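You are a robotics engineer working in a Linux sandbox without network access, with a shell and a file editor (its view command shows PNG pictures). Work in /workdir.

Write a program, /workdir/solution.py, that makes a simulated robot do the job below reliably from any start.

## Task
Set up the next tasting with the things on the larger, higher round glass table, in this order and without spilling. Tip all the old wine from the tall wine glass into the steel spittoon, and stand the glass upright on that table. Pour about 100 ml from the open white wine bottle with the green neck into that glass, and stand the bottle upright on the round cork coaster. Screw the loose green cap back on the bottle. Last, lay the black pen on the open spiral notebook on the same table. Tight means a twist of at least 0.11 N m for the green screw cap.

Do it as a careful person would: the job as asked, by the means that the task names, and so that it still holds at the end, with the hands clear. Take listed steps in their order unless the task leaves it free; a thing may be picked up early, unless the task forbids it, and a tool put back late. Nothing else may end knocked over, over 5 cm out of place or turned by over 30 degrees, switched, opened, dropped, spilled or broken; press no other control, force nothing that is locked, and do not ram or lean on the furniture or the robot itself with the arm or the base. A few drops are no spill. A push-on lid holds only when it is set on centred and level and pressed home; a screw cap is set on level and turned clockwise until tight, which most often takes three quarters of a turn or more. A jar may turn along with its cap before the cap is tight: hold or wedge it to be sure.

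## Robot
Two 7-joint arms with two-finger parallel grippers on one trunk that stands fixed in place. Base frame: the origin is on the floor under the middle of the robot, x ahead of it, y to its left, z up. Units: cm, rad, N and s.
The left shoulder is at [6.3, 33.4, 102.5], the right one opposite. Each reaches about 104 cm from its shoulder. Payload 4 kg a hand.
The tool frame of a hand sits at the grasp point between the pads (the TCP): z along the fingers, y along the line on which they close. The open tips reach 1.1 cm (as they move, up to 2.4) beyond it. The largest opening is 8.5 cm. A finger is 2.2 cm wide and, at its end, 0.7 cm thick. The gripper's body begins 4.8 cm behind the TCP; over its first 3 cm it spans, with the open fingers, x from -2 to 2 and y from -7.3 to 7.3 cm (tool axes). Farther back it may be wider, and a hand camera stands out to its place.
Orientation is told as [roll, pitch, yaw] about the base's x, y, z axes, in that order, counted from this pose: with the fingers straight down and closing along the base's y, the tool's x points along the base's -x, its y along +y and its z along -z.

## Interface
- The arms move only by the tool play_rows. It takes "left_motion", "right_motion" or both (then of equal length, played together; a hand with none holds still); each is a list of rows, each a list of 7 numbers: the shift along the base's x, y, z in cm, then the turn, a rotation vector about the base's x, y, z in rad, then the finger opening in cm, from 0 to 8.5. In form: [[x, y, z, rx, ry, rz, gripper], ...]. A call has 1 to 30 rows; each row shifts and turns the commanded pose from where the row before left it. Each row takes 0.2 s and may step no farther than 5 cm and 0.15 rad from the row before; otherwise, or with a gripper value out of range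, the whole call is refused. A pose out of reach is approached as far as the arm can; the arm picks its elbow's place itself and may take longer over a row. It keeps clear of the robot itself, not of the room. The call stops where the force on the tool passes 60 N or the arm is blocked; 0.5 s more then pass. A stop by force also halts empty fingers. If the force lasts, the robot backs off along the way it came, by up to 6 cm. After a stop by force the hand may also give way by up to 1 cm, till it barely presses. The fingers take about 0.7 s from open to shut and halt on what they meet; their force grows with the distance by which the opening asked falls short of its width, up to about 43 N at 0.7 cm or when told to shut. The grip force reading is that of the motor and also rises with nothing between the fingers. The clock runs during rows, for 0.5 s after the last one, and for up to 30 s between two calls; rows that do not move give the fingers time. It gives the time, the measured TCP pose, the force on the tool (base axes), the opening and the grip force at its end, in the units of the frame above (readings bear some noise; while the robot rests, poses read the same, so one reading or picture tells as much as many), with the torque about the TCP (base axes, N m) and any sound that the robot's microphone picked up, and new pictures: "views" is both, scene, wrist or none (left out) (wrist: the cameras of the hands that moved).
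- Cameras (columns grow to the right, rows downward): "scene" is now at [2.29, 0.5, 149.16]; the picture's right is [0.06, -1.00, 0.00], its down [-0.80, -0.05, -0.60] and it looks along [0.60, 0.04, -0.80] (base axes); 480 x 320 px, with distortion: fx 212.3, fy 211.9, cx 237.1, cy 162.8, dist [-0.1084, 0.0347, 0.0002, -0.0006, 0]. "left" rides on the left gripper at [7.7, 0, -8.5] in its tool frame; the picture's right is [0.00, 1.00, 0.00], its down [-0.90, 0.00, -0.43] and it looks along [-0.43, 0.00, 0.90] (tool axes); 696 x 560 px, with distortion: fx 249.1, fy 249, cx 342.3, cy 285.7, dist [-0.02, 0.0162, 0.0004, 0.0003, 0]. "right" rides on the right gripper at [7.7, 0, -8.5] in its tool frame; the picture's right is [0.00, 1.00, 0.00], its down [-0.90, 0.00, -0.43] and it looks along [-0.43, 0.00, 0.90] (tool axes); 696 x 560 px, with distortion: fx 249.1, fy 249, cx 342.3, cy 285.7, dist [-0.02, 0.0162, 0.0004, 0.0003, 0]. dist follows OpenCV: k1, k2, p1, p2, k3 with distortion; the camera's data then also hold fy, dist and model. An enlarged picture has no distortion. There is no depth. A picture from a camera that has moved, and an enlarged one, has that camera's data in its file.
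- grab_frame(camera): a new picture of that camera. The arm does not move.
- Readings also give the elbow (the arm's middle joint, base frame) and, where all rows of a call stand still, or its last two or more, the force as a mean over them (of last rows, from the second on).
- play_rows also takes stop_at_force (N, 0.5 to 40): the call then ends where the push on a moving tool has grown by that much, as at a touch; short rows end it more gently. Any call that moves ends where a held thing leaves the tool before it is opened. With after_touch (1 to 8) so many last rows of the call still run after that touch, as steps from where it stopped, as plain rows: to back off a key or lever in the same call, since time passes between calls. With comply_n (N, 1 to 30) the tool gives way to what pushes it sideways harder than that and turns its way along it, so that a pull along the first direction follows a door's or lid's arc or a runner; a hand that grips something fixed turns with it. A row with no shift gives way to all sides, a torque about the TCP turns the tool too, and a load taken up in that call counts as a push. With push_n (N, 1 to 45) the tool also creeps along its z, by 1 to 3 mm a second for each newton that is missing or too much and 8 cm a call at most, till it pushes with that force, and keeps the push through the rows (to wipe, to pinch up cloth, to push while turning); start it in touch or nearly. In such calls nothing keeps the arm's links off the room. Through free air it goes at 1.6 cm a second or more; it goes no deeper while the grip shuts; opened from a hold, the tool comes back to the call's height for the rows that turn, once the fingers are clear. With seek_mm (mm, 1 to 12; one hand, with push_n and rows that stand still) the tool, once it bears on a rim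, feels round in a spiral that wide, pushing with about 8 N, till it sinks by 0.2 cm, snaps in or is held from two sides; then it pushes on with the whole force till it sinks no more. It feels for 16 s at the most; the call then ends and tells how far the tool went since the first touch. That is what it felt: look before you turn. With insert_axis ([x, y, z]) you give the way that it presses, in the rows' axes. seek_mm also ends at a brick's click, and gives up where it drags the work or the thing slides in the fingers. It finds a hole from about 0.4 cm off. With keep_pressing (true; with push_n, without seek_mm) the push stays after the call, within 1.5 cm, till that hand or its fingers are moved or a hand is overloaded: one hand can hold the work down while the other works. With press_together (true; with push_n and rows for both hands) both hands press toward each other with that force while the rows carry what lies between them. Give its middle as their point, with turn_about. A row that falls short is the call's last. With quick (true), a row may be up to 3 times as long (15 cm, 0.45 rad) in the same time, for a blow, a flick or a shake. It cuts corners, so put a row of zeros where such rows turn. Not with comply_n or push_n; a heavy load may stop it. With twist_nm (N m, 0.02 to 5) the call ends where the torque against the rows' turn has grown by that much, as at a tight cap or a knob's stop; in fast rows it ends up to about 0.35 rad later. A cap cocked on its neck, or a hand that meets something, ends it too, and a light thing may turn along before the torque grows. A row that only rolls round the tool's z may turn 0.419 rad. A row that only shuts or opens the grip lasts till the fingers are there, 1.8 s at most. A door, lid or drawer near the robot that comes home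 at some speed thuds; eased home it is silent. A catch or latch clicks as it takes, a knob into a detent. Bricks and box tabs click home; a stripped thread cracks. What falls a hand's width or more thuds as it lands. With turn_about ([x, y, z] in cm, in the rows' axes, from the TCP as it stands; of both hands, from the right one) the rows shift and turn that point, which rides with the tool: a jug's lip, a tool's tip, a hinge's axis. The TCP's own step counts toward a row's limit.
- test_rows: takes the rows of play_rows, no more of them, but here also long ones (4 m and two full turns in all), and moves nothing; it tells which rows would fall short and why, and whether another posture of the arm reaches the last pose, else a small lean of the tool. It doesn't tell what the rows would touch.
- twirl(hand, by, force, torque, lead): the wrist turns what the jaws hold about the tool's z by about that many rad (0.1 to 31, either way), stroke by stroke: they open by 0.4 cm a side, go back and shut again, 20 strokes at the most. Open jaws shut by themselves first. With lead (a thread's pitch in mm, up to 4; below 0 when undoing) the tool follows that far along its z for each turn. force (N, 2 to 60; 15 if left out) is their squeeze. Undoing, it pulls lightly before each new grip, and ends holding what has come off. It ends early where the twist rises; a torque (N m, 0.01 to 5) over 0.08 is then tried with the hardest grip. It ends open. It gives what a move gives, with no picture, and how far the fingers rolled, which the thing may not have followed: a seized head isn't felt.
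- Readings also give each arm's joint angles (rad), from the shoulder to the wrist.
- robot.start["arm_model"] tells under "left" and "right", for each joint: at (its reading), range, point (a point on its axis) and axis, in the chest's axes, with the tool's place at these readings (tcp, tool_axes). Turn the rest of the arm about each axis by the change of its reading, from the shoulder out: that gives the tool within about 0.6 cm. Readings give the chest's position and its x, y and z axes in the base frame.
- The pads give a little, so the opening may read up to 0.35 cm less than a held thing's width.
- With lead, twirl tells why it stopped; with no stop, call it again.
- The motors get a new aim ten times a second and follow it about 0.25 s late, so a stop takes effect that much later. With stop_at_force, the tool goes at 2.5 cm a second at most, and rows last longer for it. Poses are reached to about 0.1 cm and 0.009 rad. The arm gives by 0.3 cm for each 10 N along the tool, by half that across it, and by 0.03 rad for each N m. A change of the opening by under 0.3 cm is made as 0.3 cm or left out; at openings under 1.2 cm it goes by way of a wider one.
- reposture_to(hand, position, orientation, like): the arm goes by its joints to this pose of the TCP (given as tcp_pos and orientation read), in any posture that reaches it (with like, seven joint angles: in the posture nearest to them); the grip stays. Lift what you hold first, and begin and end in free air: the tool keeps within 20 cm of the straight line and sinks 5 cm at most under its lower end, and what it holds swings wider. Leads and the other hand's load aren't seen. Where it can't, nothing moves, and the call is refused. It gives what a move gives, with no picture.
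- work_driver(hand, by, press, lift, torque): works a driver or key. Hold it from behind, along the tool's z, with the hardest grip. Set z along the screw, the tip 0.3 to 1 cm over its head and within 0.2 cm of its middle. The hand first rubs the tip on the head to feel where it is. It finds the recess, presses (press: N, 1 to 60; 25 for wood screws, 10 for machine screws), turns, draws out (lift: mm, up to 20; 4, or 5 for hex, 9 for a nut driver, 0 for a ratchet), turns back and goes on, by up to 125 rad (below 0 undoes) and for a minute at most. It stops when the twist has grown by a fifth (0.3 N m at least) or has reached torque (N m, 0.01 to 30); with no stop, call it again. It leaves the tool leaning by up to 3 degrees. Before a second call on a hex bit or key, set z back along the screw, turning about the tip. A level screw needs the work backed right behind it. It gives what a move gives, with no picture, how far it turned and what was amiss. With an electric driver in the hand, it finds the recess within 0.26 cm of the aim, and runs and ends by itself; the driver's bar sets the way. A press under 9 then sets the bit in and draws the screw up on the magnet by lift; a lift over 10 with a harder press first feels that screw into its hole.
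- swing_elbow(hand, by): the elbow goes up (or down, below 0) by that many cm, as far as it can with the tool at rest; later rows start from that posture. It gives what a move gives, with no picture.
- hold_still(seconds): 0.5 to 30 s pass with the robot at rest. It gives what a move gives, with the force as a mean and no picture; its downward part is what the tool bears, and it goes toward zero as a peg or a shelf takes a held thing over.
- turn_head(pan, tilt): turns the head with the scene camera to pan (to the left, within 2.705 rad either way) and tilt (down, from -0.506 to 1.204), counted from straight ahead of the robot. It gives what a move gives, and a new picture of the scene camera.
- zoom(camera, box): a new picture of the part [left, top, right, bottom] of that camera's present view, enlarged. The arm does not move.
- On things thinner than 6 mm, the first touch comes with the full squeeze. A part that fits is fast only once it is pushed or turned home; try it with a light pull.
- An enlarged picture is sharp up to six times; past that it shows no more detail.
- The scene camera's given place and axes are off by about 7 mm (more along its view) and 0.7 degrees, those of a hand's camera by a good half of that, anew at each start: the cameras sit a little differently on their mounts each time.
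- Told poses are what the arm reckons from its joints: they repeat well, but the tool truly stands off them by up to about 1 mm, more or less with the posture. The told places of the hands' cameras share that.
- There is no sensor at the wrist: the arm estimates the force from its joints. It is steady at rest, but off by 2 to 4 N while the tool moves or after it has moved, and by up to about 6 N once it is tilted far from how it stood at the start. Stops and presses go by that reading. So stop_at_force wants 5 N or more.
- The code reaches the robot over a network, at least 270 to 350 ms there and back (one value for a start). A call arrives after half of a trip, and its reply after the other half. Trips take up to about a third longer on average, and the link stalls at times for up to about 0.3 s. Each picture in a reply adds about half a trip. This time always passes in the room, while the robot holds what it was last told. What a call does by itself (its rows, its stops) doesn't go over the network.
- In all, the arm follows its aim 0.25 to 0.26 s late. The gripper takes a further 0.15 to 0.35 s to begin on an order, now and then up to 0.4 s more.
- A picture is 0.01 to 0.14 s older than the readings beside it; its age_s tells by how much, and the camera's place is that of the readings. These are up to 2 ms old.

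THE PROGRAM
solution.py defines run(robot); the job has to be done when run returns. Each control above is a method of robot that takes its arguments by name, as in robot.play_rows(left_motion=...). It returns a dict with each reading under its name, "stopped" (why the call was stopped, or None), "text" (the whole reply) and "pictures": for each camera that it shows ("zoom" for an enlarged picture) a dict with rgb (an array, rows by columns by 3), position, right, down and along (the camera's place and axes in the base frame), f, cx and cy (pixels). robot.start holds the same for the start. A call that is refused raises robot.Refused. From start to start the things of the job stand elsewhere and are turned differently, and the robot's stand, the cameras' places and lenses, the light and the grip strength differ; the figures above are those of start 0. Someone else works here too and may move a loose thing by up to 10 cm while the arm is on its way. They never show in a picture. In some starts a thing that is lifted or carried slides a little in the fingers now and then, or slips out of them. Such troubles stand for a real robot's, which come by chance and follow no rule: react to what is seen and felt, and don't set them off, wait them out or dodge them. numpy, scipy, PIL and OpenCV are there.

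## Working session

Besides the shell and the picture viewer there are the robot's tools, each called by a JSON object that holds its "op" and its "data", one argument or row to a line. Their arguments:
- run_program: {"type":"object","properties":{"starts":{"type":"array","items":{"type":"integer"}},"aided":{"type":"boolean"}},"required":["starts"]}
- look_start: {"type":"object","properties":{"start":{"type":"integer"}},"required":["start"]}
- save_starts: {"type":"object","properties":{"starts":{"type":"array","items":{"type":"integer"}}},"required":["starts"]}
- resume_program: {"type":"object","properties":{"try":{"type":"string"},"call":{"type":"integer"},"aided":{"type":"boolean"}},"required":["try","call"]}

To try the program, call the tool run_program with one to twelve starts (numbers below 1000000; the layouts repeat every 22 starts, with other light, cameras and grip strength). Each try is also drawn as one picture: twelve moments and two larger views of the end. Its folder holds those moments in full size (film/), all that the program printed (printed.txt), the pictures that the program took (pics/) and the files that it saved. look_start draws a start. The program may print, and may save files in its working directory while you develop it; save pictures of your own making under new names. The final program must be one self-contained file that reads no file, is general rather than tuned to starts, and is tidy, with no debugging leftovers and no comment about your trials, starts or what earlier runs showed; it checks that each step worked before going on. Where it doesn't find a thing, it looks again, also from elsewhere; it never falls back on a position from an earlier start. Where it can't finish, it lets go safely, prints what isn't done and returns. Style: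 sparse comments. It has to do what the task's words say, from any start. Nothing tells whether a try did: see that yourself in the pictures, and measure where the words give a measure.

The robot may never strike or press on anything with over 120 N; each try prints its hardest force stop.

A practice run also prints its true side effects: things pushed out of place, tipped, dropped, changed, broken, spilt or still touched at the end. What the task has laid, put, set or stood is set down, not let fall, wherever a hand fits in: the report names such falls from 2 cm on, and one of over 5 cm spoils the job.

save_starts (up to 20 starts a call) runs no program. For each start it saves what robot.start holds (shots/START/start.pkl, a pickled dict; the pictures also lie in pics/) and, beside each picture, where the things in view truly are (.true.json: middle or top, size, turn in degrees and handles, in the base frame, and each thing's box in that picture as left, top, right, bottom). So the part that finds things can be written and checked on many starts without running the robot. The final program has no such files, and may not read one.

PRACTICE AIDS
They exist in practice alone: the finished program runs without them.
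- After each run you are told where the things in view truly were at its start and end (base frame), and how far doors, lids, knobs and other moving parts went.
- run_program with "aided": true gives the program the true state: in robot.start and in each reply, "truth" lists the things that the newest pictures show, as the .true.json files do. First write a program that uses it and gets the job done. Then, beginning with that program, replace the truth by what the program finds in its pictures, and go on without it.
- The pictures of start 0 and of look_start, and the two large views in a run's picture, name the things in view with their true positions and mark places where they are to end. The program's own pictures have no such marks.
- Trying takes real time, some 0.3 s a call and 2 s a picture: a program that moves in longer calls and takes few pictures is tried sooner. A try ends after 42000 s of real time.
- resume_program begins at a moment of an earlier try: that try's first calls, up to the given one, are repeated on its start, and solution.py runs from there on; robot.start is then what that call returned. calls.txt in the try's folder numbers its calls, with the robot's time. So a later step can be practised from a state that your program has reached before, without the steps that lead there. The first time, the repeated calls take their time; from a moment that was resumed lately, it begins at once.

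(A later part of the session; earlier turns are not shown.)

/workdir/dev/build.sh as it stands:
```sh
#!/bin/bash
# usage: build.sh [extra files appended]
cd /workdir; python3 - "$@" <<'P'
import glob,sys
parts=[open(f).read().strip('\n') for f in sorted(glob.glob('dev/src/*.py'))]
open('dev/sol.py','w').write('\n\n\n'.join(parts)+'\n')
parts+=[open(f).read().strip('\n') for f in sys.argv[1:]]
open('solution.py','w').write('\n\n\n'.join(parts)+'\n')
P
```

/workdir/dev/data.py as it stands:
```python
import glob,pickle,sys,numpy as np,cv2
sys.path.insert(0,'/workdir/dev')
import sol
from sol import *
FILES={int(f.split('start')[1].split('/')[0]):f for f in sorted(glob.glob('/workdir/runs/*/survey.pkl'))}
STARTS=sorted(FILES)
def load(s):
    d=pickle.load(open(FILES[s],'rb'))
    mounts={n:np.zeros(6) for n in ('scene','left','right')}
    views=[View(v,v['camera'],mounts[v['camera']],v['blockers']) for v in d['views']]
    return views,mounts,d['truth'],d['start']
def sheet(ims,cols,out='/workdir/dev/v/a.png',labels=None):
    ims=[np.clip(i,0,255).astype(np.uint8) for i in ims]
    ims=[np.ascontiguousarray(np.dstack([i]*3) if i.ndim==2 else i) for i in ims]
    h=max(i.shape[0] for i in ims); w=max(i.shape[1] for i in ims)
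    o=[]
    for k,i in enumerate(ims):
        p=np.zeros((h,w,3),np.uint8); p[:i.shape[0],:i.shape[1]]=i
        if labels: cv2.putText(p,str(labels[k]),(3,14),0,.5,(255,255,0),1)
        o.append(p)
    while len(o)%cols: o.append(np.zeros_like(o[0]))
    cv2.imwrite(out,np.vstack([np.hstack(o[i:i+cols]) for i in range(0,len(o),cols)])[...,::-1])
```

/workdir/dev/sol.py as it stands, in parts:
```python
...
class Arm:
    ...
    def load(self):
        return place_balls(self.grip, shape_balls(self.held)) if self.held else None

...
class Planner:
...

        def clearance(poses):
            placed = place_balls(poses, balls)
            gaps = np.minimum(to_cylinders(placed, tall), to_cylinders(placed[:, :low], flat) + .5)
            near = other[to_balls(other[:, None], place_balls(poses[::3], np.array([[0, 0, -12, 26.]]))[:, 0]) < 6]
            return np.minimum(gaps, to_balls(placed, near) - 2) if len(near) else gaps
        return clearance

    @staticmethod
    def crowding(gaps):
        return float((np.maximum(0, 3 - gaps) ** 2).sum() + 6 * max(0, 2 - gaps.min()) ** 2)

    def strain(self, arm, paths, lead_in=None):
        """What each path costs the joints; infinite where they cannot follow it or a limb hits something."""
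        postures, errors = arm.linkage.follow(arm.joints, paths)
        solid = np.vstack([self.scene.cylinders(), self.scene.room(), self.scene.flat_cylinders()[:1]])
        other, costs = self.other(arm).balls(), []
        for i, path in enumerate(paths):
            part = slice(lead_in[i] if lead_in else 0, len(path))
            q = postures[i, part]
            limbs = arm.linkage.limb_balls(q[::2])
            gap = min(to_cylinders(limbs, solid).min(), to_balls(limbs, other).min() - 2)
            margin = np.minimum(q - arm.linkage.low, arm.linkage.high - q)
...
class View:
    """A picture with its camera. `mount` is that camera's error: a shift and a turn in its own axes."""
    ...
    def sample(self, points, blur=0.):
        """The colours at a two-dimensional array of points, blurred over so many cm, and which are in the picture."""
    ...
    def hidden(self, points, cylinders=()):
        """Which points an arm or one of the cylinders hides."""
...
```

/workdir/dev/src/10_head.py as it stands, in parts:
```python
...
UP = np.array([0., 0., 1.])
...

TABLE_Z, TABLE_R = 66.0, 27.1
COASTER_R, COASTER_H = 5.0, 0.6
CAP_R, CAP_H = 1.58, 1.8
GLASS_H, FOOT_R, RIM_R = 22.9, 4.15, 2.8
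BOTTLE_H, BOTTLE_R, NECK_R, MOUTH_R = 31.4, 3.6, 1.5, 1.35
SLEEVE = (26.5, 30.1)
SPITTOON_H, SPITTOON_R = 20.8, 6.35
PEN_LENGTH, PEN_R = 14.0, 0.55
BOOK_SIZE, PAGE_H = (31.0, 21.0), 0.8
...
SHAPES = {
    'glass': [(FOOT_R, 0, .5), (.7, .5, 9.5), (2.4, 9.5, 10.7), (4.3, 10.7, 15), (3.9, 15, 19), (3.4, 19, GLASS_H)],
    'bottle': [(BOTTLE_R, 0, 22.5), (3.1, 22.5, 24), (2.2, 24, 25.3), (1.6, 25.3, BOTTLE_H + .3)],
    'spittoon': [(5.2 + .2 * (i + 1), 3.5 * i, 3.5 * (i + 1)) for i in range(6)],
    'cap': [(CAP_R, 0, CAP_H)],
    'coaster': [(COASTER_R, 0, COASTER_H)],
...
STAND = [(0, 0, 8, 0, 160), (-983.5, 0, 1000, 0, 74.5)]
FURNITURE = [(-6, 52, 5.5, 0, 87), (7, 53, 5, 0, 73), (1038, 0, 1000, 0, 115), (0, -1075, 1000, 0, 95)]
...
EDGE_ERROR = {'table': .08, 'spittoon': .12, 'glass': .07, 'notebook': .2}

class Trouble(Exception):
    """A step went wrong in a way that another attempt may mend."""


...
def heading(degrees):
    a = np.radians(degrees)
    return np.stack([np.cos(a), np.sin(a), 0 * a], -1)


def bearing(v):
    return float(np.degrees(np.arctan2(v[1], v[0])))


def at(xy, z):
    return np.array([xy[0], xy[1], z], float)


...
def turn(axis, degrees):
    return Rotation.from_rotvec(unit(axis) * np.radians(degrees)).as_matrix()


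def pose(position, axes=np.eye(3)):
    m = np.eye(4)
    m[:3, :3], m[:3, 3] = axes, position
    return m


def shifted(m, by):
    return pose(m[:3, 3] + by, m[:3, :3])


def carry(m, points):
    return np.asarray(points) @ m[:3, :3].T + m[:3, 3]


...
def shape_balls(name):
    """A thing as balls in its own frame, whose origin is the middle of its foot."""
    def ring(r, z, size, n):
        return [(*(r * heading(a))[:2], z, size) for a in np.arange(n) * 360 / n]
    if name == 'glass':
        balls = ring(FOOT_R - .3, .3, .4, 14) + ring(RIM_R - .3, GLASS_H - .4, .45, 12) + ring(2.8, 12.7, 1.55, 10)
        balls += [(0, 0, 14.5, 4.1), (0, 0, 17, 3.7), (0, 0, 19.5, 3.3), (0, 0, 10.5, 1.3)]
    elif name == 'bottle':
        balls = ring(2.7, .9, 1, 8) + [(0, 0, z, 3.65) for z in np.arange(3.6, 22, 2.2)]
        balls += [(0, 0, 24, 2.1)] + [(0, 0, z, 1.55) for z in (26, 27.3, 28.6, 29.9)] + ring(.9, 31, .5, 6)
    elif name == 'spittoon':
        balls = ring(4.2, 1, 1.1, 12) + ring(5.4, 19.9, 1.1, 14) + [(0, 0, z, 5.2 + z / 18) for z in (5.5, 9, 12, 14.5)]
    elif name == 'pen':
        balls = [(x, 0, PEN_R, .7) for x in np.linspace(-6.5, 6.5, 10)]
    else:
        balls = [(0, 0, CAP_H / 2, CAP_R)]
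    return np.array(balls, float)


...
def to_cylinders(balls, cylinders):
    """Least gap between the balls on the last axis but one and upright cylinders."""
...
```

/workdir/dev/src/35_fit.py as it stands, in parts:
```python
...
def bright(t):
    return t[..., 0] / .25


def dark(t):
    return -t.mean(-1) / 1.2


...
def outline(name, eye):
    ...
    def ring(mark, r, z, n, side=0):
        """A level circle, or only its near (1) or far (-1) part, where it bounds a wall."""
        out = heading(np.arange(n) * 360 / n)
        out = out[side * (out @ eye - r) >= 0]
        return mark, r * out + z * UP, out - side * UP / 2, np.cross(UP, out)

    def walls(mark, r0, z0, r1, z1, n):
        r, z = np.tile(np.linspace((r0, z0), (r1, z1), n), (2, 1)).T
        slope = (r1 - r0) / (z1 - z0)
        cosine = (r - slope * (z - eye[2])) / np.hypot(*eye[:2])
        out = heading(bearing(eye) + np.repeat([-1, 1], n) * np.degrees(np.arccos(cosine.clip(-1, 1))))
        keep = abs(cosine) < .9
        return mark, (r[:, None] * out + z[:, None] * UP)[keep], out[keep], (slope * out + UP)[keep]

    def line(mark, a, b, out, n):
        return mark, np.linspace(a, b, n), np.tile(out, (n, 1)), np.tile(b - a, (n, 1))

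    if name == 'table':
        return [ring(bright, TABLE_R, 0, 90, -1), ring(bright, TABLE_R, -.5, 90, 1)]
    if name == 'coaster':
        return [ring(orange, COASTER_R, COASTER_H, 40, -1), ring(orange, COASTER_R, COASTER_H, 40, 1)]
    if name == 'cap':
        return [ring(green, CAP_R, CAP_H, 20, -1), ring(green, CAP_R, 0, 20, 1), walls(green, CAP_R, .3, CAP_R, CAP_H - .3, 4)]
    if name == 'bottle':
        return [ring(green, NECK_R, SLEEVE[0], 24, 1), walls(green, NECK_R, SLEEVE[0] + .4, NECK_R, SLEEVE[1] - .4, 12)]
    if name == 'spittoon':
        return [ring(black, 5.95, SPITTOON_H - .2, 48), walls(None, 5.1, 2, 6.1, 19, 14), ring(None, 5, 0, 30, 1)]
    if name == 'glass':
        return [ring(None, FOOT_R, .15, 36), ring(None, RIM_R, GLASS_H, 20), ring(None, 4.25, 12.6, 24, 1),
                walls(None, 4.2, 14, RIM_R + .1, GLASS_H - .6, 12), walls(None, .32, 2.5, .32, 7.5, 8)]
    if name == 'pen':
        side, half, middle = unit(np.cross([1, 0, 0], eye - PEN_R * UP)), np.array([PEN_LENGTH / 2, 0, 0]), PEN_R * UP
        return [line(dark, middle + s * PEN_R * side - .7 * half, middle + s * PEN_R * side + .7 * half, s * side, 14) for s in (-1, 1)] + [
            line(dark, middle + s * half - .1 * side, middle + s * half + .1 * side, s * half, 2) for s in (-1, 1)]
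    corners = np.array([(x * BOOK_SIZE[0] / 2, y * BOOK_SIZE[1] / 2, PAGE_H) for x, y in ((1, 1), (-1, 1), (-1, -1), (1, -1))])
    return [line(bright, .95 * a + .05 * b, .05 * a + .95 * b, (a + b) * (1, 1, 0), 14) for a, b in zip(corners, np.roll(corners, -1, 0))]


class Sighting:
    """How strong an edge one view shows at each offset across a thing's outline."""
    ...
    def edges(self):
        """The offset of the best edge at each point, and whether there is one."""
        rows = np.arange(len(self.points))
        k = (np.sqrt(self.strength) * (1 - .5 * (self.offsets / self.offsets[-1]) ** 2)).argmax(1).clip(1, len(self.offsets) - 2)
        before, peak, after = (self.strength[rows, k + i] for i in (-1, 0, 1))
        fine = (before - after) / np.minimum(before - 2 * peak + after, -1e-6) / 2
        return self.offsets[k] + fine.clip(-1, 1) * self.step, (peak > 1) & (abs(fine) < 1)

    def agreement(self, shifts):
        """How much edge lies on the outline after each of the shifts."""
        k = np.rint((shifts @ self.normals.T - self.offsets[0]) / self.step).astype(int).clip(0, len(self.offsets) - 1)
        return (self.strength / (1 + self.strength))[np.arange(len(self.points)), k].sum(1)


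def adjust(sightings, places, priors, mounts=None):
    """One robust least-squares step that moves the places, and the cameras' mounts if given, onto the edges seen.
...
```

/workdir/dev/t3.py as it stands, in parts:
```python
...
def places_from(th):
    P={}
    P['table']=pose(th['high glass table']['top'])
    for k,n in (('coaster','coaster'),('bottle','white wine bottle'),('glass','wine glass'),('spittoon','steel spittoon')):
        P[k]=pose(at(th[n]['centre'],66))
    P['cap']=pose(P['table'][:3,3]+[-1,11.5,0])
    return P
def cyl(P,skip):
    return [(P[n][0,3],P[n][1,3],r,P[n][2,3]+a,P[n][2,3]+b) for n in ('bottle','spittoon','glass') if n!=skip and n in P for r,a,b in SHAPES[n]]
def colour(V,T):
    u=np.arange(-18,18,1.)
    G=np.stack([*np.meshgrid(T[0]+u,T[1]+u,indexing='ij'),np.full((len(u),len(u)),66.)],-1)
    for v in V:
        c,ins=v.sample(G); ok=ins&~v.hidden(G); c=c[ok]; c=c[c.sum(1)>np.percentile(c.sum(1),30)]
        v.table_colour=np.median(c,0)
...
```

```bash
cd /workdir/dev; sed -i 's/TABLE_Z, TABLE_R = 66.0, 27.1/TABLE_Z, TABLE_R = 66.0, 27.35/' src/10_head.py
python3 - <<'E'
p='/workdir/dev/src/35_fit.py'
s=open(p).read()
s=s.replace("ring(bright, TABLE_R, -.5, 90, 1)","ring(bright, TABLE_R, -.35, 90, 1)")
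s=s.replace("ring(black, 5.95, SPITTOON_H - .2, 48)","ring(black, 5.92, SPITTOON_H, 48)")
s=s.replace("ring(orange, COASTER_R, COASTER_H, 40, -1), ring(orange, COASTER_R, COASTER_H, 40, 1)","ring(orange, COASTER_R - .04, COASTER_H, 40)")
s=s.replace("ring(green, CAP_R, CAP_H, 20, -1), ring(green, CAP_R, 0, 20, 1)","ring(green, CAP_R - .06, CAP_H - .05, 20, -1), ring(green, CAP_R - .06, 0, 20, 1)")
s=s.replace("ring(None, 4.25, 12.6, 24, 1)","ring(None, 4.2, 12.45, 24, 1)").replace("walls(None, 4.2, 14, RIM_R + .1, GLASS_H - .6, 12)","walls(None, 4.11, 14, 2.85, GLASS_H - .6, 12)").replace("ring(None, RIM_R, GLASS_H, 20)","ring(None, RIM_R - .04, GLASS_H, 20)")
open(p,'w').write(s)
E
./build.sh; python3 t4.py spittoon
cat > t5.py <<'E'
from t3 import *
acc=[]
for s in STARTS:
    V,M,th,st=load(s); P=places_from(th); colour(V,P['table'][:3,3])
    if th['steel spittoon']['tilt'] or th['steel spittoon']['centre'][2]>76.5: continue
    pri={n:(P[n],np.zeros(6)) for n in P if n!='spittoon'}
    for reach in (2,1.2,.6,.35,.35):
        S=[Sighting(v,n,P[n],reach,cyl(P,n)) for v in V for n in pri if n!='glass' or reach<.7]
        adjust(S,P,pri,M)
    for v in V:
        e=v.position-P['spittoon'][:3,3]
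        z,r=np.meshgrid(np.arange(22,-1,-.05),np.arange(3,8,.025),indexing='ij')
        for sg in (-1,1):
            c=np.clip((r-.06*(z-e[2]))/np.hypot(*e[:2]),-1,1)
            if c.max()>.7: continue
            G=P['spittoon'][:3,3]+r[...,None]*heading(bearing(e)+sg*np.degrees(np.arccos(c)))+z[...,None]*UP
            col,ins=v.sample(G); g=np.linalg.norm(np.gradient(col,axis=1),axis=2); ok=ins&~v.hidden(G,cyl(P,'spittoon'))
            acc.append((np.minimum(g,1.5)*ok,ok))
m=sum(a for a,b in acc)/(sum(b*1. for a,b in acc)+1)
for zz in np.arange(0.5,21.5,1.5):
    i=int((22-zz)/.05); print(zz,round(3+.025*m[i-3:i+4].mean(0).argmax(),2),round(float(m[i].max()),2),round(float(np.median(m[i])),2))
E
python3 t5.py
```

```text
('bottle', np.int64(0)) 1105 found 0.93 dr,dz [-0.013  0.029] mad 0.039 in.1 0.86
('bottle', np.int64(1)) 2107 found 0.93 dr,dslope [-0.023  0.006] mad 0.038 in.1 0.85
('cap', np.int64(0)) 768 found 0.81 dr,dz [-0.025 -0.024] mad 0.049 in.1 0.82
('cap', np.int64(1)) 639 found 0.85 dr,dz [-0.031  0.011] mad 0.026 in.1 0.90
('cap', np.int64(2)) 541 found 0.82 dr,dslope [-0.019  0.018] mad 0.039 in.1 0.84
('coaster', np.int64(0)) 3200 found 0.87 dr,dz [-0.023  0.037] mad 0.042 in.1 0.87
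('glass', np.int64(0)) 1851 found 0.52 dr,dz [-0.011  0.01 ] mad 0.069 in.1 0.64
('glass', np.int64(1)) 1804 found 0.83 dr,dz [-0.03   0.036] mad 0.060 in.1 0.70
('glass', np.int64(2)) 920 found 0.86 dr,dz [-0.016 -0.11 ] mad 0.048 in.1 0.76
('glass', np.int64(3)) 2199 found 0.85 dr,dslope [-0.029  0.002] mad 0.044 in.1 0.78
('glass', np.int64(4)) 989 found 0.62 dr,dslope [0.014 0.006] mad 0.074 in.1 0.64
('spittoon', np.int64(0)) 5035 found 0.92 dr,dz [-0.008  0.005] mad 0.102 in.1 0.49
('spittoon', np.int64(1)) 1425 found 0.51 dr,dslope [ 0.113 -0.002] mad 0.167 in.1 0.31
('spittoon', np.int64(2)) 750 found 0.60 dr,dz [ 0.174 -0.164] mad 0.151 in.1 0.35
('table', np.int64(0)) 4592 found 0.66 dr,dz [ 0.003 -0.026] mad 0.051 in.1 0.72
('table', np.int64(1)) 1612 found 0.96 dr,dz [-0.003 -0.058] mad 0.040 in.1 0.86
0.5 5.38 1.2 0.63
2.0 5.55 1.31 0.62
3.5 5.72 1.36 0.59
5.0 5.85 1.37 0.57
6.5 5.9 1.42 0.59
8.0 6.1 1.45 0.64
9.5 6.1 1.44 0.69
11.0 6.12 1.45 0.71
12.5 6.18 1.43 0.73
14.0 6.22 1.42 0.77
15.5 6.25 1.42 0.91
17.0 6.3 1.44 0.65
18.5 6.25 1.44 0.61
20.0 6.25 1.47 0.61
```

```bash
cd /workdir/dev; python3 - <<'E'
p='/workdir/dev/src/35_fit.py'
s=open(p).read()
s=s.replace("[ring(black, 5.92, SPITTOON_H, 48), walls(None, 5.1, 2, 6.1, 19, 14), ring(None, 5, 0, 30, 1)]","[ring(black, 5.92, SPITTOON_H, 48, -1), ring(black, 5.92, SPITTOON_H, 48, 1), ring(None, 5.25, 0, 30, 1),\n                walls(None, 5.47, 1, 6.03, 7.5, 8), walls(None, 6.08, 8.5, 6.3, 19, 8)]")
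s=s.replace("ring(bright, TABLE_R, -.35, 90, 1)","ring(bright, TABLE_R, -.4, 90, 1)").replace("ring(None, 4.2, 12.45, 24, 1)","ring(None, 4.2, 12.35, 24, 1)")
open(p,'w').write(s)
p='/workdir/dev/src/10_head.py'
s=open(p).read()
s=s.replace("[(5.2 + .2 * (i + 1), 3.5 * i, 3.5 * (i + 1)) for i in range(6)]","[(r, 3.5 * i, 3.5 * (i + 1)) for i, r in enumerate((5.75, 6, 6.15, 6.25, 6.35, 6.35))]")
s=s.replace("ring(4.2, 1, 1.1, 12) + ring(5.4, 19.9, 1.1, 14) + [(0, 0, z, 5.2 + z / 18) for z in (5.5, 9, 12, 14.5)]","ring(4.5, 1, 1.1, 12) + ring(5.4, 19.9, 1.1, 14) + [(0, 0, z, 5.8 + z / 26) for z in (6, 9, 12, 14.5)]")
open(p,'w').write(s)
E
./build.sh; python3 t4.py spittoon | grep spitt
```

```text
('spittoon', np.int64(0)) 2810 found 0.91 dr,dz [ 0.013 -0.023] mad 0.114 in.1 0.44
('spittoon', np.int64(1)) 2238 found 0.92 dr,dz [0.069 0.112] mad 0.082 in.1 0.56
('spittoon', np.int64(2)) 937 found 0.76 dr,dz [0.176 0.066] mad 0.086 in.1 0.56
('spittoon', np.int64(3)) 1343 found 0.92 dr,dslope [ 0.066 -0.002] mad 0.076 in.1 0.59
('spittoon', np.int64(4)) 1522 found 0.93 dr,dslope [ 0.022 -0.009] mad 0.074 in.1 0.61
```

```bash
cd /workdir/dev; python3 - <<'E'
p='/workdir/dev/src/35_fit.py'
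s=open(p).read()
s=s.replace("ring(black, 5.92, SPITTOON_H, 48, 1), ring(None, 5.25, 0, 30, 1)","ring(black, 5.98, SPITTOON_H + .1, 48, 1), ring(None, 5.4, 0, 30, 1)").replace("walls(None, 5.47, 1, 6.03, 7.5, 8), walls(None, 6.08, 8.5, 6.3, 19, 8)","walls(None, 5.53, 1, 6.09, 7.5, 8), walls(None, 6.14, 8.5, 6.28, 19, 8)")
s=s.replace("return t[..., 0] / .25","return t[..., :2].mean(-1) / .2")
open(p,'w').write(s)
E
./build.sh; cat > t5.py <<'E'
from t3 import *
for s in STARTS[:21:3]:
    V,M,th,st=load(s); P=places_from(th); colour(V,P['table'][:3,3])
    print(s,' '.join(str(V[k].table_colour.round().astype(int)) for k in (0,5,1,3,6,2,4,7)))
E
python3 t5.py
```

```text
22 [114 140 153] [118 144 157] [150 185 203] [148 197 222] [164 217 245] [124 153 169] [129 166 184] [106 137 150]
25 [129 163 170] [125 159 166] [123 155 163] [128 164 176] [145 180 198] [107 135 142] [126 154 164] [ 94 119 126]
28 [132 161 168] [127 157 164] [141 164 168] [129 157 165] [138 170 182] [147 184 188] [132 167 168] [122 159 165]
31 [132 183 205] [132 182 205] [122 158 171] [119 153 166] [126 162 179] [104 136 144] [100 131 137] [102 136 145]
34 [131 163 182] [127 157 176] [121 150 163] [138 176 195] [158 199 222] [147 187 207] [147 186 207] [ 87 121 136]
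37 [149 175 187] [148 170 183] [146 178 192] [161 207 225] [187 222 238] [186 228 243] [168 210 224] [119 157 163]
41 [170 210 218] [166 205 214] [130 160 167] [141 177 185] [145 179 185] [136 172 181] [136 174 184] [109 142 150]
```

```bash
cd /workdir/dev; cat >> src/35_fit.py <<'E'


class Chart:
    """A square map of a level plane, on which the views vote for where a thing is."""

    def __init__(self, centre, half, z, cell=.4):
        self.cell, steps = cell, np.arange(-half, half, cell)
        self.points = np.stack(np.broadcast_arrays(centre[0] + steps[:, None], centre[1] + steps, z), -1)
        self.radius = np.hypot(steps[:, None], steps)

    def stencil(self, half, yaw=0.):
        """Coordinates along and across yaw, for a kernel."""
        n = int(half / self.cell)
        x, y = np.mgrid[-n:n + 1, -n:n + 1] * self.cell
        c, s, _ = heading(yaw)
        return c * x + s * y, c * y - s * x

    def layers(self, views, cylinders):
        for view in views:
            colours, inside = view.sample(self.points, self.cell / 2)
            if inside.any():
                yield view.tint(colours), inside & ~view.hidden(self.points, cylinders)

    def evidence(self, views, mark, cylinders=()):
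        """From -1 to 1 for each view that sees a cell, summed; and the number of those views."""
        votes, count = np.zeros((2, *self.radius.shape))
        for tint, seen in self.layers(views, cylinders):
            votes += seen * np.clip(2 * mark(tint) - 1, -1, 1)
            count += seen
        return votes, count

    def blob(self, votes, inner, outer):
        return cv2.filter2D(votes, -1, inner / inner.sum() - (outer & ~inner) / (outer & ~inner).sum() / 2, borderType=cv2.BORDER_CONSTANT)

    def disc(self, votes, radius, margin):
        r = np.hypot(*self.stencil(radius + margin))
        return self.blob(votes, r < radius, r < radius + margin)

    def circle(self, views, radius, cylinders):
        """How well edges of any kind line up on a circle round each cell."""
        x, y = self.stencil(radius + 1)
        band = np.exp(-((np.hypot(x, y) - radius) / .3) ** 2)
        kernel = band / band.sum() * np.exp(-2j * np.arctan2(y, x))
        field = np.zeros(self.radius.shape, complex)
        for tint, seen in self.layers(views, cylinders):
            dx, dy = np.gradient(tint, axis=(0, 1))
            squared = ((dx + 1j * dy) ** 2).sum(-1)
            field += seen * squared / (abs(squared) + .02 ** 2)
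        return cv2.filter2D(field.real.copy(), -1, kernel.real.copy()) - cv2.filter2D(field.imag.copy(), -1, kernel.imag.copy())

    def peaks(self, scores, yaws=(0,), count=3):
        """The best places on a stack of score maps, one map for each yaw."""
        best, found = np.max(scores, 0), []
        for _ in range(count):
            cell = np.unravel_index(best.argmax(), best.shape)
            found.append(pose(at(self.points[cell], TABLE_Z), turn(UP, yaws[np.argmax([s[cell] for s in scores])])))
            best = np.where(np.linalg.norm(self.points - self.points[cell], axis=-1) < 2, -np.inf, best)
        return found
E
cat > src/40_scene.py <<'E'
class Scene:
    """Where the things stand, as the cameras last showed."""

    def __init__(self, cameras):
        self.cameras, self.places, self.table_colours = cameras, {}, {}

    def spot(self, name):
        return self.places[name][:3, 3]

    def cylinders(self, skip=(), names=('bottle', 'spittoon', 'glass')):
        return np.array([(*carry(place, (low + high) / 2 * UP)[:2], r, place[2, 3] + low, place[2, 3] + high)
                         for name, place in self.places.items() if name in names and name not in skip
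                         for r, low, high in SHAPES[name]]).reshape(-1, 5)

    def flat_cylinders(self, skip=()):
        """The table, then the low things on it."""
        rows = [(*self.spot('table')[:2], TABLE_R, TABLE_Z - 3, TABLE_Z), *self.cylinders(skip, ('cap', 'coaster'))]
        patches = {'pen': ([(x, 0, 0) for x in np.linspace(-6.3, 6.3, 12)], .8, 2 * PEN_R),
                   'notebook': ([(x, y, 0) for x in np.linspace(-13, 13, 8) for y in np.linspace(-8, 8, 5)], 2.9, 1.2)}
        for name, (points, r, height) in patches.items():
            if name in self.places and name not in skip:
                rows += [(x, y, r, TABLE_Z, z + height) for x, y, z in carry(self.places[name], points)]
        return np.array(rows)

    def room(self):
        return np.vstack([STAND, np.add(FURNITURE, (*self.spot('table')[:2], 0, 0, 0))])

    def expose(self, view):
        """Notes what colour the bare table has in a view."""
        chart = Chart(self.spot('table'), TABLE_R, TABLE_Z, 1)
        points = chart.points[chart.radius < TABLE_R - 2]
        points = points[to_cylinders(np.pad(points, ((0, 0), (0, 1)))[:, None], self.flat_cylinders()[1:]) > .5]
        colours, inside = view.sample(points[None])
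        colours = colours[inside & ~view.hidden(points, self.cylinders())]
        colours = colours[colours[:, 1] > 1.08 * colours[:, 0]]
        if len(colours) > 15:
            self.table_colours[view.camera] = np.median(colours[colours.sum(1) >= np.percentile(colours.sum(1), 25)], 0)
        view.table_colour = self.table_colours.get(view.camera, TABLE_COLOUR)
        return view

    def find_table(self, views):
        chart = Chart((57, 0), 55, TABLE_Z, .7)
        for view in views:
            view.table_colour = TABLE_COLOUR
        votes = chart.evidence(views, lambda t: np.minimum(t[..., 1] * 2 + 1.6, 1.5 + 5 * (t[..., 1] - t[..., 0])))[0]
        self.places['table'] = chart.peaks([chart.disc(votes, TABLE_R, 4)])[0]
        self.fit(['table'], [self.expose(view) for view in views], (3, 1.5))

    def candidates(self, name, views):
        table, tall = self.spot('table'), self.cylinders([name])
        height = {'bottle': np.mean(SLEEVE), 'spittoon': SPITTOON_H, 'cap': 1.2}.get(name, .6)
        chart = Chart(table, TABLE_R + (16 if name == 'notebook' else 5), TABLE_Z + height, .25 if name in ('pen', 'glass') else .4)
        beyond = 99. * (chart.radius > TABLE_R + (3 if name == 'notebook' else -1))
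        if name == 'glass':
            charts = [(Chart(table, TABLE_R + 5, TABLE_Z + z, .25), r) for z, r in ((.15, FOOT_R), (12.5, 4.2), (GLASS_H, RIM_R))]
            taken = np.min([np.hypot(*(chart.points[..., :2] - c[:2]).T).T - c[2] for c in tall] + [chart.radius + 9], 0) < 2.5
            return chart.peaks([sum(c.circle(views, r, tall) for c, r in charts) - beyond - 99 * taken], count=4)
        if name == 'notebook':
            pages, spine = (chart.evidence(views, mark, tall) for mark in (bright, lambda t: -t.mean(-1) * 4))
            pages, spine, yaws, scores = pages[0] / (pages[1] + .5), spine[0] / (spine[1] + .5), np.arange(0, 180, 5), []
            for yaw in yaws:
                x, y = np.abs(chart.stencil(22, yaw))
                edge = np.maximum(x - BOOK_SIZE[0] / 2, y - BOOK_SIZE[1] / 2)
                scores.append(chart.blob(pages, edge < 0, edge < 2.5) + chart.blob(spine, (x < .5) & (edge < 0), (x < 3) & (edge < 0)) / 3 - beyond)
            return chart.peaks(scores, yaws, 1)
        if name == 'pen':
            votes, count = chart.evidence(views, lambda t: 2 * dark(t), tall)
            usable = chart.radius < TABLE_R - .3
            if 'notebook' in self.places:
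                x, y, _ = np.abs(carry(np.linalg.inv(self.places['notebook']), chart.points)).transpose(2, 0, 1)
                usable = (usable | (x < 14.5) & (y < 9.5)) & ((x > 1.3) | (y > 11.5))
            votes, yaws, scores = usable * votes / (count + .5), np.arange(0, 180, 4), []
            for yaw in yaws:
                x, y = np.abs(chart.stencil(9, yaw))
                bar = (x < PEN_LENGTH / 2) & (y < .4)
                scores.append(chart.blob(votes, bar, bar | (x < PEN_LENGTH / 2 + 1) & (y < 2) & ((y > .8) | (x > PEN_LENGTH / 2))) - beyond)
            return chart.peaks(scores, yaws)
        mark, radius = {'bottle': (green, NECK_R), 'spittoon': (black, 5.9), 'coaster': (orange, COASTER_R), 'cap': (green, CAP_R)}[name]
        return chart.peaks([chart.disc(chart.evidence(views, mark, tall)[0], radius, 2) - beyond])

    def sightings(self, name, views, reach):
        return [Sighting(view, name, self.places[name], reach, self.cylinders([name])) for view in views]

    def fit(self, names, views, reaches=(.6, .35, .3), calibrate=False):
        priors = {name: (self.places[name], FREEDOM.get(name, (3, 3, 0, 0, 0, 0))) for name in names}
        for reach in reaches:
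            adjust([s for name in names for s in self.sightings(name, views, reach)], self.places, priors,
                   self.cameras.mounts if calibrate else None)

    def settle(self, name, views, reach=1.5):
        """Slides a thing onto the edges near its place. Returns the share of its outline that shows, and how much is in view."""
        if name in ('pen', 'notebook', 'spittoon'):
            self.fit([name], views, (reach, reach, .8))
        else:
            shifts = Chart((0, 0), reach, 0, .1).points.reshape(-1, 3)
            score = sum(s.agreement(shifts) for s in self.sightings(name, views, 1.5 * reach))
            self.places[name] = shifted(self.places[name], shifts[np.argmax(score - .3 * np.linalg.norm(shifts, axis=1))])
        self.fit([name], views, (.4, .3))
        return self.support(name, views)

    def support(self, name, views):
        hits = []
        for s in self.sightings(name, views, .8):
            offsets, found = s.edges()
            hits += list(found & (abs(offsets) < max(2 * EDGE_ERROR.get(name, .07), s.pixel)))
        return float(np.mean(hits)) if hits else 0., len(hits)
E
python3 - <<'E'
p='/workdir/dev/src/10_head.py'
s=open(p).read()
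s=s.replace("""

class Trouble(Exception):""","""# How far a fit may shift (cm) and turn (rad) the things that do not just slide about.
FREEDOM = {'spittoon': (3, 3, .5, .1, .1, 0), 'pen': (3, 3, 0, 0, 0, .3), 'notebook': (3, 3, 0, 0, 0, .3)}
TABLE_COLOUR = np.array([135., 168., 180.])


class Trouble(Exception):""",1)
open(p,'w').write(s)
E
./build.sh
cat > t6.py <<'E'
from data import *
import time,types
NAMES={'coaster':'coaster','bottle':'white wine bottle','glass':'wine glass','spittoon':'steel spittoon','pen':'black ballpoint pen','notebook':'open spiral notebook'}
def err(sc,n,th):
    T=np.array(th['high glass table']['top'])
    if n=='table': return sc.spot(n)[:2]-T[:2]
    if n=='cap': return sc.spot(n)[:2]-T[:2]-[-1,11.5]
    if NAMES[n] not in th: return np.array([np.nan]*2)
    t=th[NAMES[n]]; c=np.array(t['centre'][:2])
    if n=='spittoon': return carry(sc.places[n],10.4*UP)[:2]-c
    if n=='notebook':
        l=carry(np.linalg.inv(sc.places[n]),at(c,66)); return np.array([abs(l[0])-7.5,l[1]])
    return sc.spot(n)[:2]-c
if __name__=='__main__':
  for s in STARTS:
    V,M,th,st=load(s); sc=Scene(types.SimpleNamespace(mounts=M)); t0=time.process_time()
    W=[View(st['pictures'][c],c,M[c],V[0].blockers) for c in ('scene','left','right')]
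    sc.find_table(W)
    o=f'{s} T{err(sc,"table",th).round(1)}'
    for v in V: sc.expose(v)
    for n in ('spittoon','bottle','coaster'):
        sc.places[n]=sc.candidates(n,V)[0]; o+=f' {n[:3]}{np.linalg.norm(err(sc,n,th)):.1f}'
    sc.fit(['table','spittoon','bottle','coaster'],V,(2,1.5,1,.6,.4,.3),True)
    o+=' |'
    for n in ('notebook','glass','cap','pen'):
        res=[]
        for c in sc.candidates(n,V):
            sc.places[n]=c; e=np.linalg.norm(err(sc,n,th)); sup=sc.settle(n,V); res.append((sup,e,sc.places[n]))
        sc.places[n]=res[0][2]
        o+=f' {n[:3]}{res[0][1]:.1f} '+','.join(f'{r[0][0]*100:.0f}' for r in res)
    sc.fit(['table','spittoon','bottle','coaster','glass','cap'],V,(.35,.3),True)
    print(o,'|',' '.join(f'{n[:3]}{np.linalg.norm(err(sc,n,th)):.2f}' for n in sc.places),f'{time.process_time()-t0:.1f}s')
E
python3 t6.py
```

```text
22 T[ 2.  29.9] spi35.9 bot0.0 coa35.2 | not0.2 79 gla31.0 12,15,14,16 cap0.5 80,0,0 pen50.5 14,14,8 | tab29.41 spi35.62 bot0.08 coa29.85 not0.29 gla30.66 cap0.06 pen51.60 6.1s
23 T[ 2.3 28.9] spi34.2 bot0.4 coa1.6 | not0.3 71 gla20.8 20,11,10,13 cap0.3 90,3,0 pen28.6 45,44,41 | tab28.88 spi34.44 bot0.16 coa0.26 not0.39 gla19.99 cap0.30 pen28.74 6.7s
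24 T[-2.3 23.3] spi31.2 bot0.9 coa1.8 | not0.5 69 gla29.6 15,11,16,11 cap0.0 80,0,0 pen10.1 43,45,44 | tab23.29 spi30.25 bot0.15 coa0.16 not0.55 gla29.04 cap0.15 pen9.53 6.3s
25 T[-1.5 23.7] spi35.9 bot0.8 coa3.2 | not0.4 89 gla26.4 9,16,13,16 cap0.1 72,0,0 pen24.5 56,56,46 | tab24.03 spi35.25 bot0.22 coa0.28 not0.34 gla25.95 cap0.38 pen24.64 6.5s
26 T[-0.1  0.7] spi0.2 bot1.3 coa0.5 | not0.3 92 gla0.1 46,24,26,26 cap0.2 94,0,0 pen28.1 59,58,73 | tab0.05 spi0.06 bot0.10 coa0.06 not0.10 gla0.05 cap0.05 pen28.23 6.2s
27 T[ 0.2 -0.2] spi0.6 bot1.0 coa0.6 | not0.4 92 gla0.3 48,26,20,15 cap0.3 97,0,0 pen0.8 49,51,51 | tab0.19 spi0.21 bot0.21 coa0.17 not0.18 gla0.20 cap0.23 pen0.51 6.5s
28 T[-0.3  0.2] spi0.2 bot0.2 coa0.7 | not0.4 92 gla0.1 45,15,25,15 cap0.3 86,0,0 pen0.4 61,46,46 | tab0.05 spi0.06 bot0.13 coa0.08 not0.19 gla0.07 cap0.13 pen0.10 6.3s
29 T[-2.4 23.6] spi4.4 bot1.6 coa2.5 | not1.2 47 gla15.4 14,16,12,12 cap0.1 89,0,0 pen37.7 21,4,17 | tab23.41 spi2.86 bot0.14 coa0.03 not0.80 gla14.19 cap0.19 pen37.30 6.6s
30 T[ 0.7 -0.7] spi0.1 bot0.6 coa0.6 | not0.3 81 gla0.1 43,27,8,30 cap0.1 94,0,0 pen26.4 51,48,53 | tab0.19 spi0.15 bot0.11 coa0.16 not0.10 gla0.13 cap0.13 pen26.55 6.7s
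31 T[ 0.4 -0.1] spi0.3 bot0.4 coa0.4 | not0.5 89 gla0.1 50,21,19,14 cap0.2 97,0,10 pen0.6 64,49,51 | tab0.02 spi0.07 bot0.06 coa0.07 not0.10 gla0.09 cap0.06 pen0.08 6.7s
32 T[-2.5 22.9] spi39.8 bot0.7 coa46.4 | not0.3 59 gla21.3 16,15,22,15 cap0.2 48,5,0 pen57.8 6,18,24 | tab21.97 spi41.01 bot0.14 coa46.34 not0.30 gla20.73 cap0.09 pen56.93 6.2s
33 T[14.1 18.2] spi26.5 bot31.6 coa34.9 | not1.4 35 gla41.7 17,14,11,10 cap0.5 35,0,0 pen54.7 38,38,37 | tab23.53 spi26.46 bot31.57 coa32.61 not1.36 gla41.73 cap1.15 pen54.43 5.8s
34 T[ 2.4 30.1] spi38.3 bot1.5 coa13.0 | not0.9 54 gla37.2 15,16,18,17 cap0.8 40,0,0 pen49.9 11,10,10 | tab29.71 spi38.33 bot0.86 coa13.86 not0.86 gla36.67 cap0.89 pen49.99 6.3s
35 T[-1.2 22.6] spi42.4 bot0.8 coa0.6 | not0.5 82 gla27.8 18,25,25,23 cap0.2 60,0,0 pen37.4 49,49,53 | tab21.25 spi40.34 bot0.12 coa0.15 not0.33 gla29.24 cap0.04 pen36.34 6.2s
36 T[-0.9 22.4] spi29.1 bot0.8 coa3.7 | not0.2 56 gla25.4 15,14,16,18 cap0.3 85,0,0 pen47.3 3,3,8 | tab22.56 spi28.46 bot0.10 coa0.04 not0.57 gla26.79 cap0.14 pen47.96 6.4s
37 T[ 2.  30.1] spi36.3 bot0.1 coa14.5 | not0.3 72 gla23.2 10,13,11,14 cap0.1 78,0,0 pen30.6 41,13,8 | tab30.96 spi36.74 bot0.17 coa14.07 not0.21 gla23.69 cap0.14 pen31.16 6.5s
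38 T[ 1.3 25.3] spi36.0 bot0.6 coa2.1 | not0.4 87 gla40.3 14,13,9,17 cap0.3 80,0,4 pen28.1 53,53,50 | tab24.83 spi36.66 bot0.14 coa0.07 not0.05 gla41.37 cap0.13 pen28.14 6.5s
39 T[ 0.6 29.2] spi36.2 bot1.2 coa2.9 | not0.5 72 gla29.9 15,14,14,13 cap0.2 82,17,0 pen49.2 9,8,36 | tab29.76 spi36.56 bot0.13 coa0.17 not0.30 gla29.61 cap0.15 pen51.06 6.3s
41 T[ 0.2 -0.4] spi1.1 bot0.6 coa0.2 | not0.6 89 gla0.4 48,18,11,14 cap0.1 88,3,0 pen23.3 58,61,54 | tab0.32 spi0.24 bot0.20 coa0.34 not0.26 gla0.26 cap0.24 pen23.31 6.4s
42 T[-1.5 23.6] spi37.5 bot1.0 coa45.1 | not0.5 81 gla20.2 12,17,17,12 cap0.2 60,0,0 pen17.8 63,67,63 | tab24.11 spi37.67 bot0.13 coa45.14 not0.23 gla20.38 cap0.13 pen17.69 5.9s
43 T[-0.7 22.1] spi36.6 bot1.0 coa1.8 | not0.6 84 gla17.5 18,19,14,21 cap0.2 86,0,0 pen25.6 43,44,40 | tab22.03 spi37.00 bot0.15 coa0.13 not0.14 gla17.04 cap0.13 pen25.96 6.6s
```

```bash
cd /workdir/dev; cat > t5.py <<'E'
from t6 import *
ims=[]
for s in (22,33,34):
    V,M,th,st=load(s)
    W=[View(st['pictures'][c],c,M[c],V[0].blockers) for c in ('scene','left','right')]
    chart = Chart((57, 0), 55, TABLE_Z, .7)
    for v in W: v.table_colour=TABLE_COLOUR
    for v in W:
        c,ins=v.sample(chart.points); ims.append((c*(ins&~v.hidden(chart.points))[...,None])[::-1,::-1])
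    votes = chart.evidence(W, lambda t: np.minimum(t[..., 1] * 2 + 1.6, 1.5 + 5 * (t[..., 1] - t[..., 0])))[0]
    ims.append(128+40*votes[::-1,::-1]); ims.append(128+60*chart.disc(votes,TABLE_R,4)[::-1,::-1])
sheet([cv2.resize(np.ascontiguousarray(i),None,fx=1.8,fy=1.8) for i in ims],5)
E
python3 t5.py
```

```text
(no output)
```

View /workdir/dev/v/a.png

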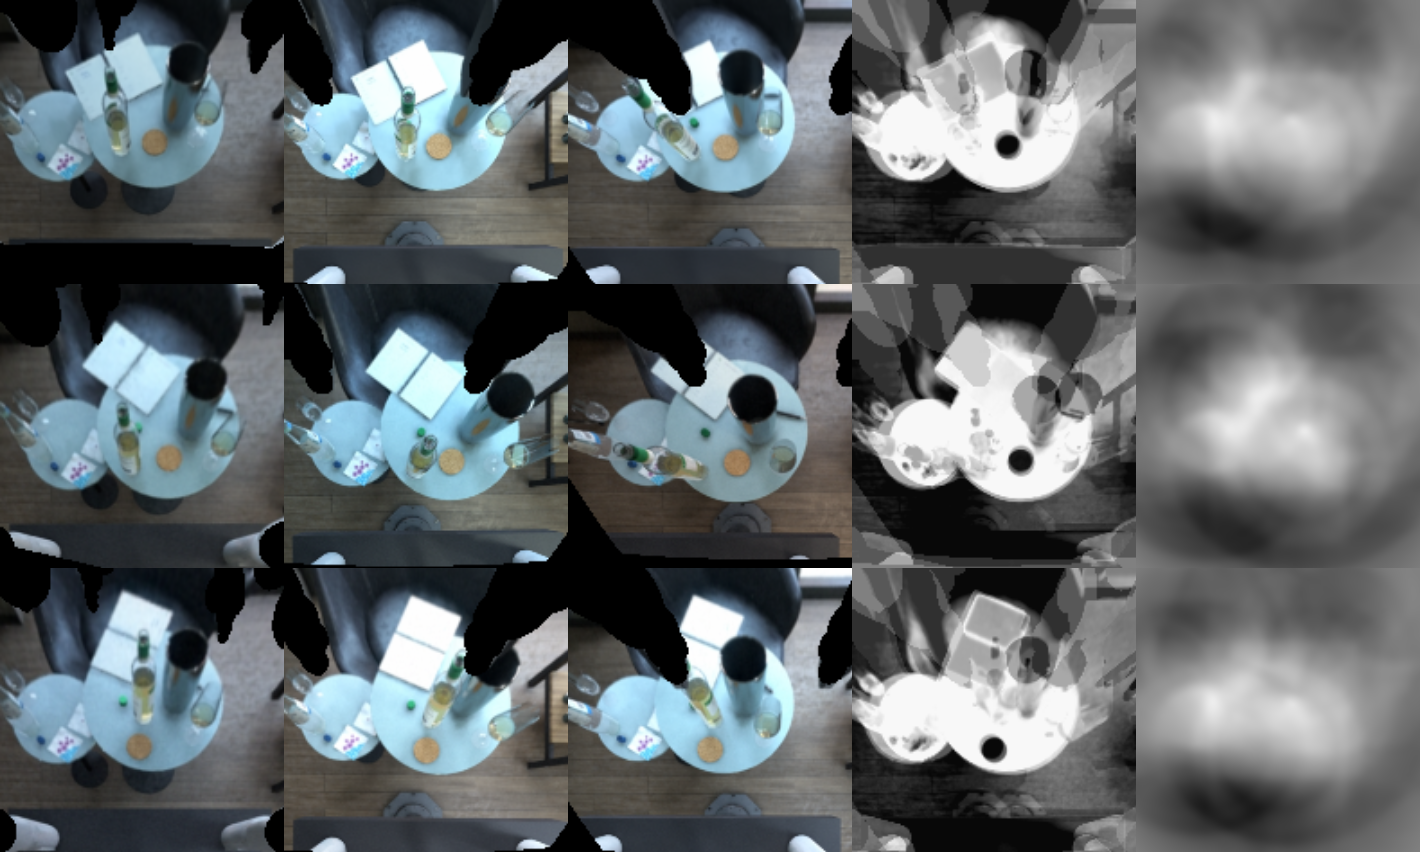

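```bash
cd /workdir/dev; python3 - <<'E'
p='/workdir/dev/src/40_scene.py'
s=open(p).read()
s=s.replace("""        votes = chart.evidence(views, lambda t: np.minimum(t[..., 1] * 2 + 1.6, 1.5 + 5 * (t[..., 1] - t[..., 0])))[0]
        self.places['table'] = chart.peaks([chart.disc(votes, TABLE_R, 4)])[0]
""","""        self.places['table'] = chart.peaks([chart.circle(views, TABLE_R, (), .2)])[0]
""")
s=s.replace("c.circle(views, r, tall) for","c.circle(views, r, tall, .02) for")
s=s.replace("""                scores.append(chart.blob(votes, bar, bar | (x < PEN_LENGTH / 2 + 1) & (y < 2) & ((y > .8) | (x > PEN_LENGTH / 2))) - beyond)""",
"""                flanks = (x < PEN_LENGTH / 2) & (y > .9) & (y < 1.6)
                scores.append(chart.mean(np.maximum(votes, votes / 2), bar) - chart.mean(np.maximum(votes, 0), flanks) * 2 - beyond)""")
open(p,'w').write(s)
p='/workdir/dev/src/35_fit.py'
s=open(p).read()
s=s.replace("""    def blob(self, votes, inner, outer):
        return cv2.filter2D(votes, -1, inner / inner.sum() - (outer & ~inner) / (outer & ~inner).sum() / 2, borderType=cv2.BORDER_CONSTANT)
""","""    @staticmethod
    def mean(votes, kernel):
        return cv2.filter2D(votes, -1, kernel / kernel.sum(), borderType=cv2.BORDER_CONSTANT)

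    def blob(self, votes, inner, outer):
        return self.mean(votes, inner) - self.mean(votes, outer & ~inner) / 2
""")
s=s.replace("def circle(self, views, radius, cylinders):","def circle(self, views, radius, cylinders, contrast):").replace("- radius) / .3) ** 2)","- radius) / self.cell / 1.2) ** 2)").replace("(abs(squared) + .02 ** 2)","(abs(squared) + contrast ** 2)")
open(p,'w').write(s)
E
./build.sh; python3 t6.py
```

```text
22 T[0.7 0.4] spi0.2 bot0.2 coa0.6 | not0.5 79 gla0.2 57,13,12,57 cap0.3 90,0,0 pen0.7 63,53,62 | tab0.06 spi0.02 bot0.07 coa0.07 not0.09 gla0.04 cap0.16 pen0.40 7.3s
23 T[-0.1  0. ] spi1.7 bot0.8 coa0.7 | not0.4 75 gla0.3 52,22,14,34 cap0.4 92,0,15 pen28.6 60,59,52 | tab0.23 spi0.22 bot0.22 coa0.22 not0.27 gla0.19 cap0.29 pen28.87 7.0s
24 T[-0.1  0.1] spi0.6 bot0.9 coa0.4 | not0.4 88 gla0.2 50,22,16,16 cap0.0 91,0,0 pen10.4 62,64,81 | tab0.17 spi0.15 bot0.15 coa0.15 not0.09 gla0.11 cap0.11 pen9.77 7.3s
25 T[0.5 0.2] spi1.3 bot0.9 coa0.8 | not0.1 98 gla0.1 46,22,25,14 cap0.4 80,0,0 pen19.2 54,50,58 | tab0.27 spi0.23 bot0.22 coa0.25 not0.30 gla0.18 cap0.37 pen18.04 7.4s
26 T[-0.1  0.7] spi0.2 bot1.3 coa0.5 | not0.3 92 gla0.1 46,24,27,26 cap0.3 94,0,0 pen28.1 58,72,57 | tab0.05 spi0.06 bot0.11 coa0.06 not0.11 gla0.05 cap0.05 pen28.22 7.0s
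27 T[ 0.2 -0.2] spi0.6 bot1.0 coa0.6 | not0.4 92 gla0.3 49,27,20,15 cap0.3 97,0,0 pen0.8 49,49,48 | tab0.19 spi0.21 bot0.21 coa0.17 not0.18 gla0.19 cap0.23 pen0.52 7.6s
28 T[-0.3  0.2] spi0.2 bot0.2 coa0.7 | not0.4 91 gla0.1 46,16,25,15 cap0.3 86,0,0 pen0.5 61,46,54 | tab0.05 spi0.05 bot0.13 coa0.08 not0.20 gla0.07 cap0.12 pen0.08 6.9s
29 T[-0.5 -0. ] spi1.5 bot1.7 coa0.7 | not0.3 92 gla0.2 47,14,13,21 cap0.2 88,0,0 pen16.3 47,41,44 | tab0.07 spi0.12 bot0.14 coa0.05 not0.08 gla0.11 cap0.16 pen16.36 7.2s
30 T[ 0.7 -0.7] spi0.1 bot0.6 coa0.6 | not0.3 80 gla0.1 43,27,8,29 cap0.1 94,0,0 pen26.4 52,80,70 | tab0.19 spi0.15 bot0.11 coa0.16 not0.10 gla0.13 cap0.12 pen26.61 7.5s
31 T[ 0.4 -0.1] spi0.3 bot0.4 coa0.4 | not0.5 89 gla0.1 50,21,19,14 cap0.2 97,0,10 pen0.6 64,50,45 | tab0.02 spi0.07 bot0.06 coa0.07 not0.10 gla0.09 cap0.06 pen0.09 7.0s
32 T[0.2 0. ] spi0.2 bot0.6 coa0.7 | not0.3 90 gla0.1 46,22,27,20 cap0.1 94,0,0 pen0.5 74,63,50 | tab0.08 spi0.10 bot0.05 coa0.06 not0.19 gla0.03 cap0.04 pen0.09 6.6s
33 T[0.5 0. ] spi0.2 bot0.3 coa0.3 | not0.9 99 gla0.1 50,18,27,20 cap0.2 91,0,0 pen33.7 57,56,62 | tab0.14 spi0.03 bot0.12 coa0.14 not0.12 gla0.06 cap0.14 pen33.50 7.0s
34 T[-0.3 -0.3] spi0.4 bot0.3 coa0.1 | not0.5 99 gla0.1 49,26,26,16 cap0.1 99,4,0 pen25.8 70,65,66 | tab0.21 spi0.13 bot0.21 coa0.17 not0.30 gla0.13 cap0.17 pen25.65 6.9s
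35 T[ 0.3 -0.3] spi0.3 bot0.7 coa0.5 | not0.4 78 gla0.2 39,18,22,23 cap0.3 82,0,0 pen37.2 64,61,63 | tab0.21 spi0.06 bot0.11 coa0.16 not0.38 gla0.10 cap0.05 pen37.72 6.5s
36 T[-0.  -0.1] spi0.2 bot1.1 coa0.1 | not0.2 76 gla0.2 56,29,15,32 cap0.3 95,0,5 pen0.7 61,59,44 | tab0.07 spi0.09 bot0.10 coa0.06 not0.16 gla0.09 cap0.12 pen0.41 6.4s
37 T[ 0.1 -0.5] spi0.2 bot0.4 coa0.4 | not0.3 89 gla0.2 40,27,21,16 cap0.2 89,0,0 pen0.5 71,64,72 | tab0.20 spi0.18 bot0.14 coa0.14 not0.17 gla0.19 cap0.17 pen0.14 6.6s
38 T[ 0.5 -0.7] spi0.7 bot0.6 coa0.0 | not0.5 98 gla0.1 46,18,25,15 cap0.2 95,0,0 pen27.9 66,64,65 | tab0.04 spi0.06 bot0.14 coa0.03 not0.04 gla0.04 cap0.10 pen28.09 7.2s
39 T[-0.6  0.2] spi0.2 bot1.2 coa0.7 | not0.5 77 gla0.1 42,15,25,15 cap0.2 88,16,0 pen16.5 82,79,78 | tab0.24 spi0.13 bot0.14 coa0.17 not0.31 gla0.20 cap0.17 pen16.71 6.7s
41 T[ 0.2 -0.3] spi1.0 bot0.6 coa0.2 | not0.6 89 gla0.4 47,18,11,11 cap0.1 88,5,0 pen0.9 62,59,62 | tab0.32 spi0.24 bot0.20 coa0.34 not0.25 gla0.25 cap0.24 pen1.87 6.6s
42 T[-0.3  0.2] spi0.3 bot1.2 coa0.2 | not0.4 91 gla0.0 58,23,12,26 cap0.1 96,0,0 pen18.1 75,66,69 | tab0.11 spi0.11 bot0.12 coa0.13 not0.06 gla0.06 cap0.10 pen17.87 6.4s
43 T[-0.3 -0.4] spi0.4 bot0.6 coa0.5 | not0.5 90 gla0.2 43,27,17,21 cap0.3 94,62,0 pen25.9 70,72,71 | tab0.12 spi0.11 bot0.14 coa0.12 not0.12 gla0.09 cap0.10 pen25.90 6.5s
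```

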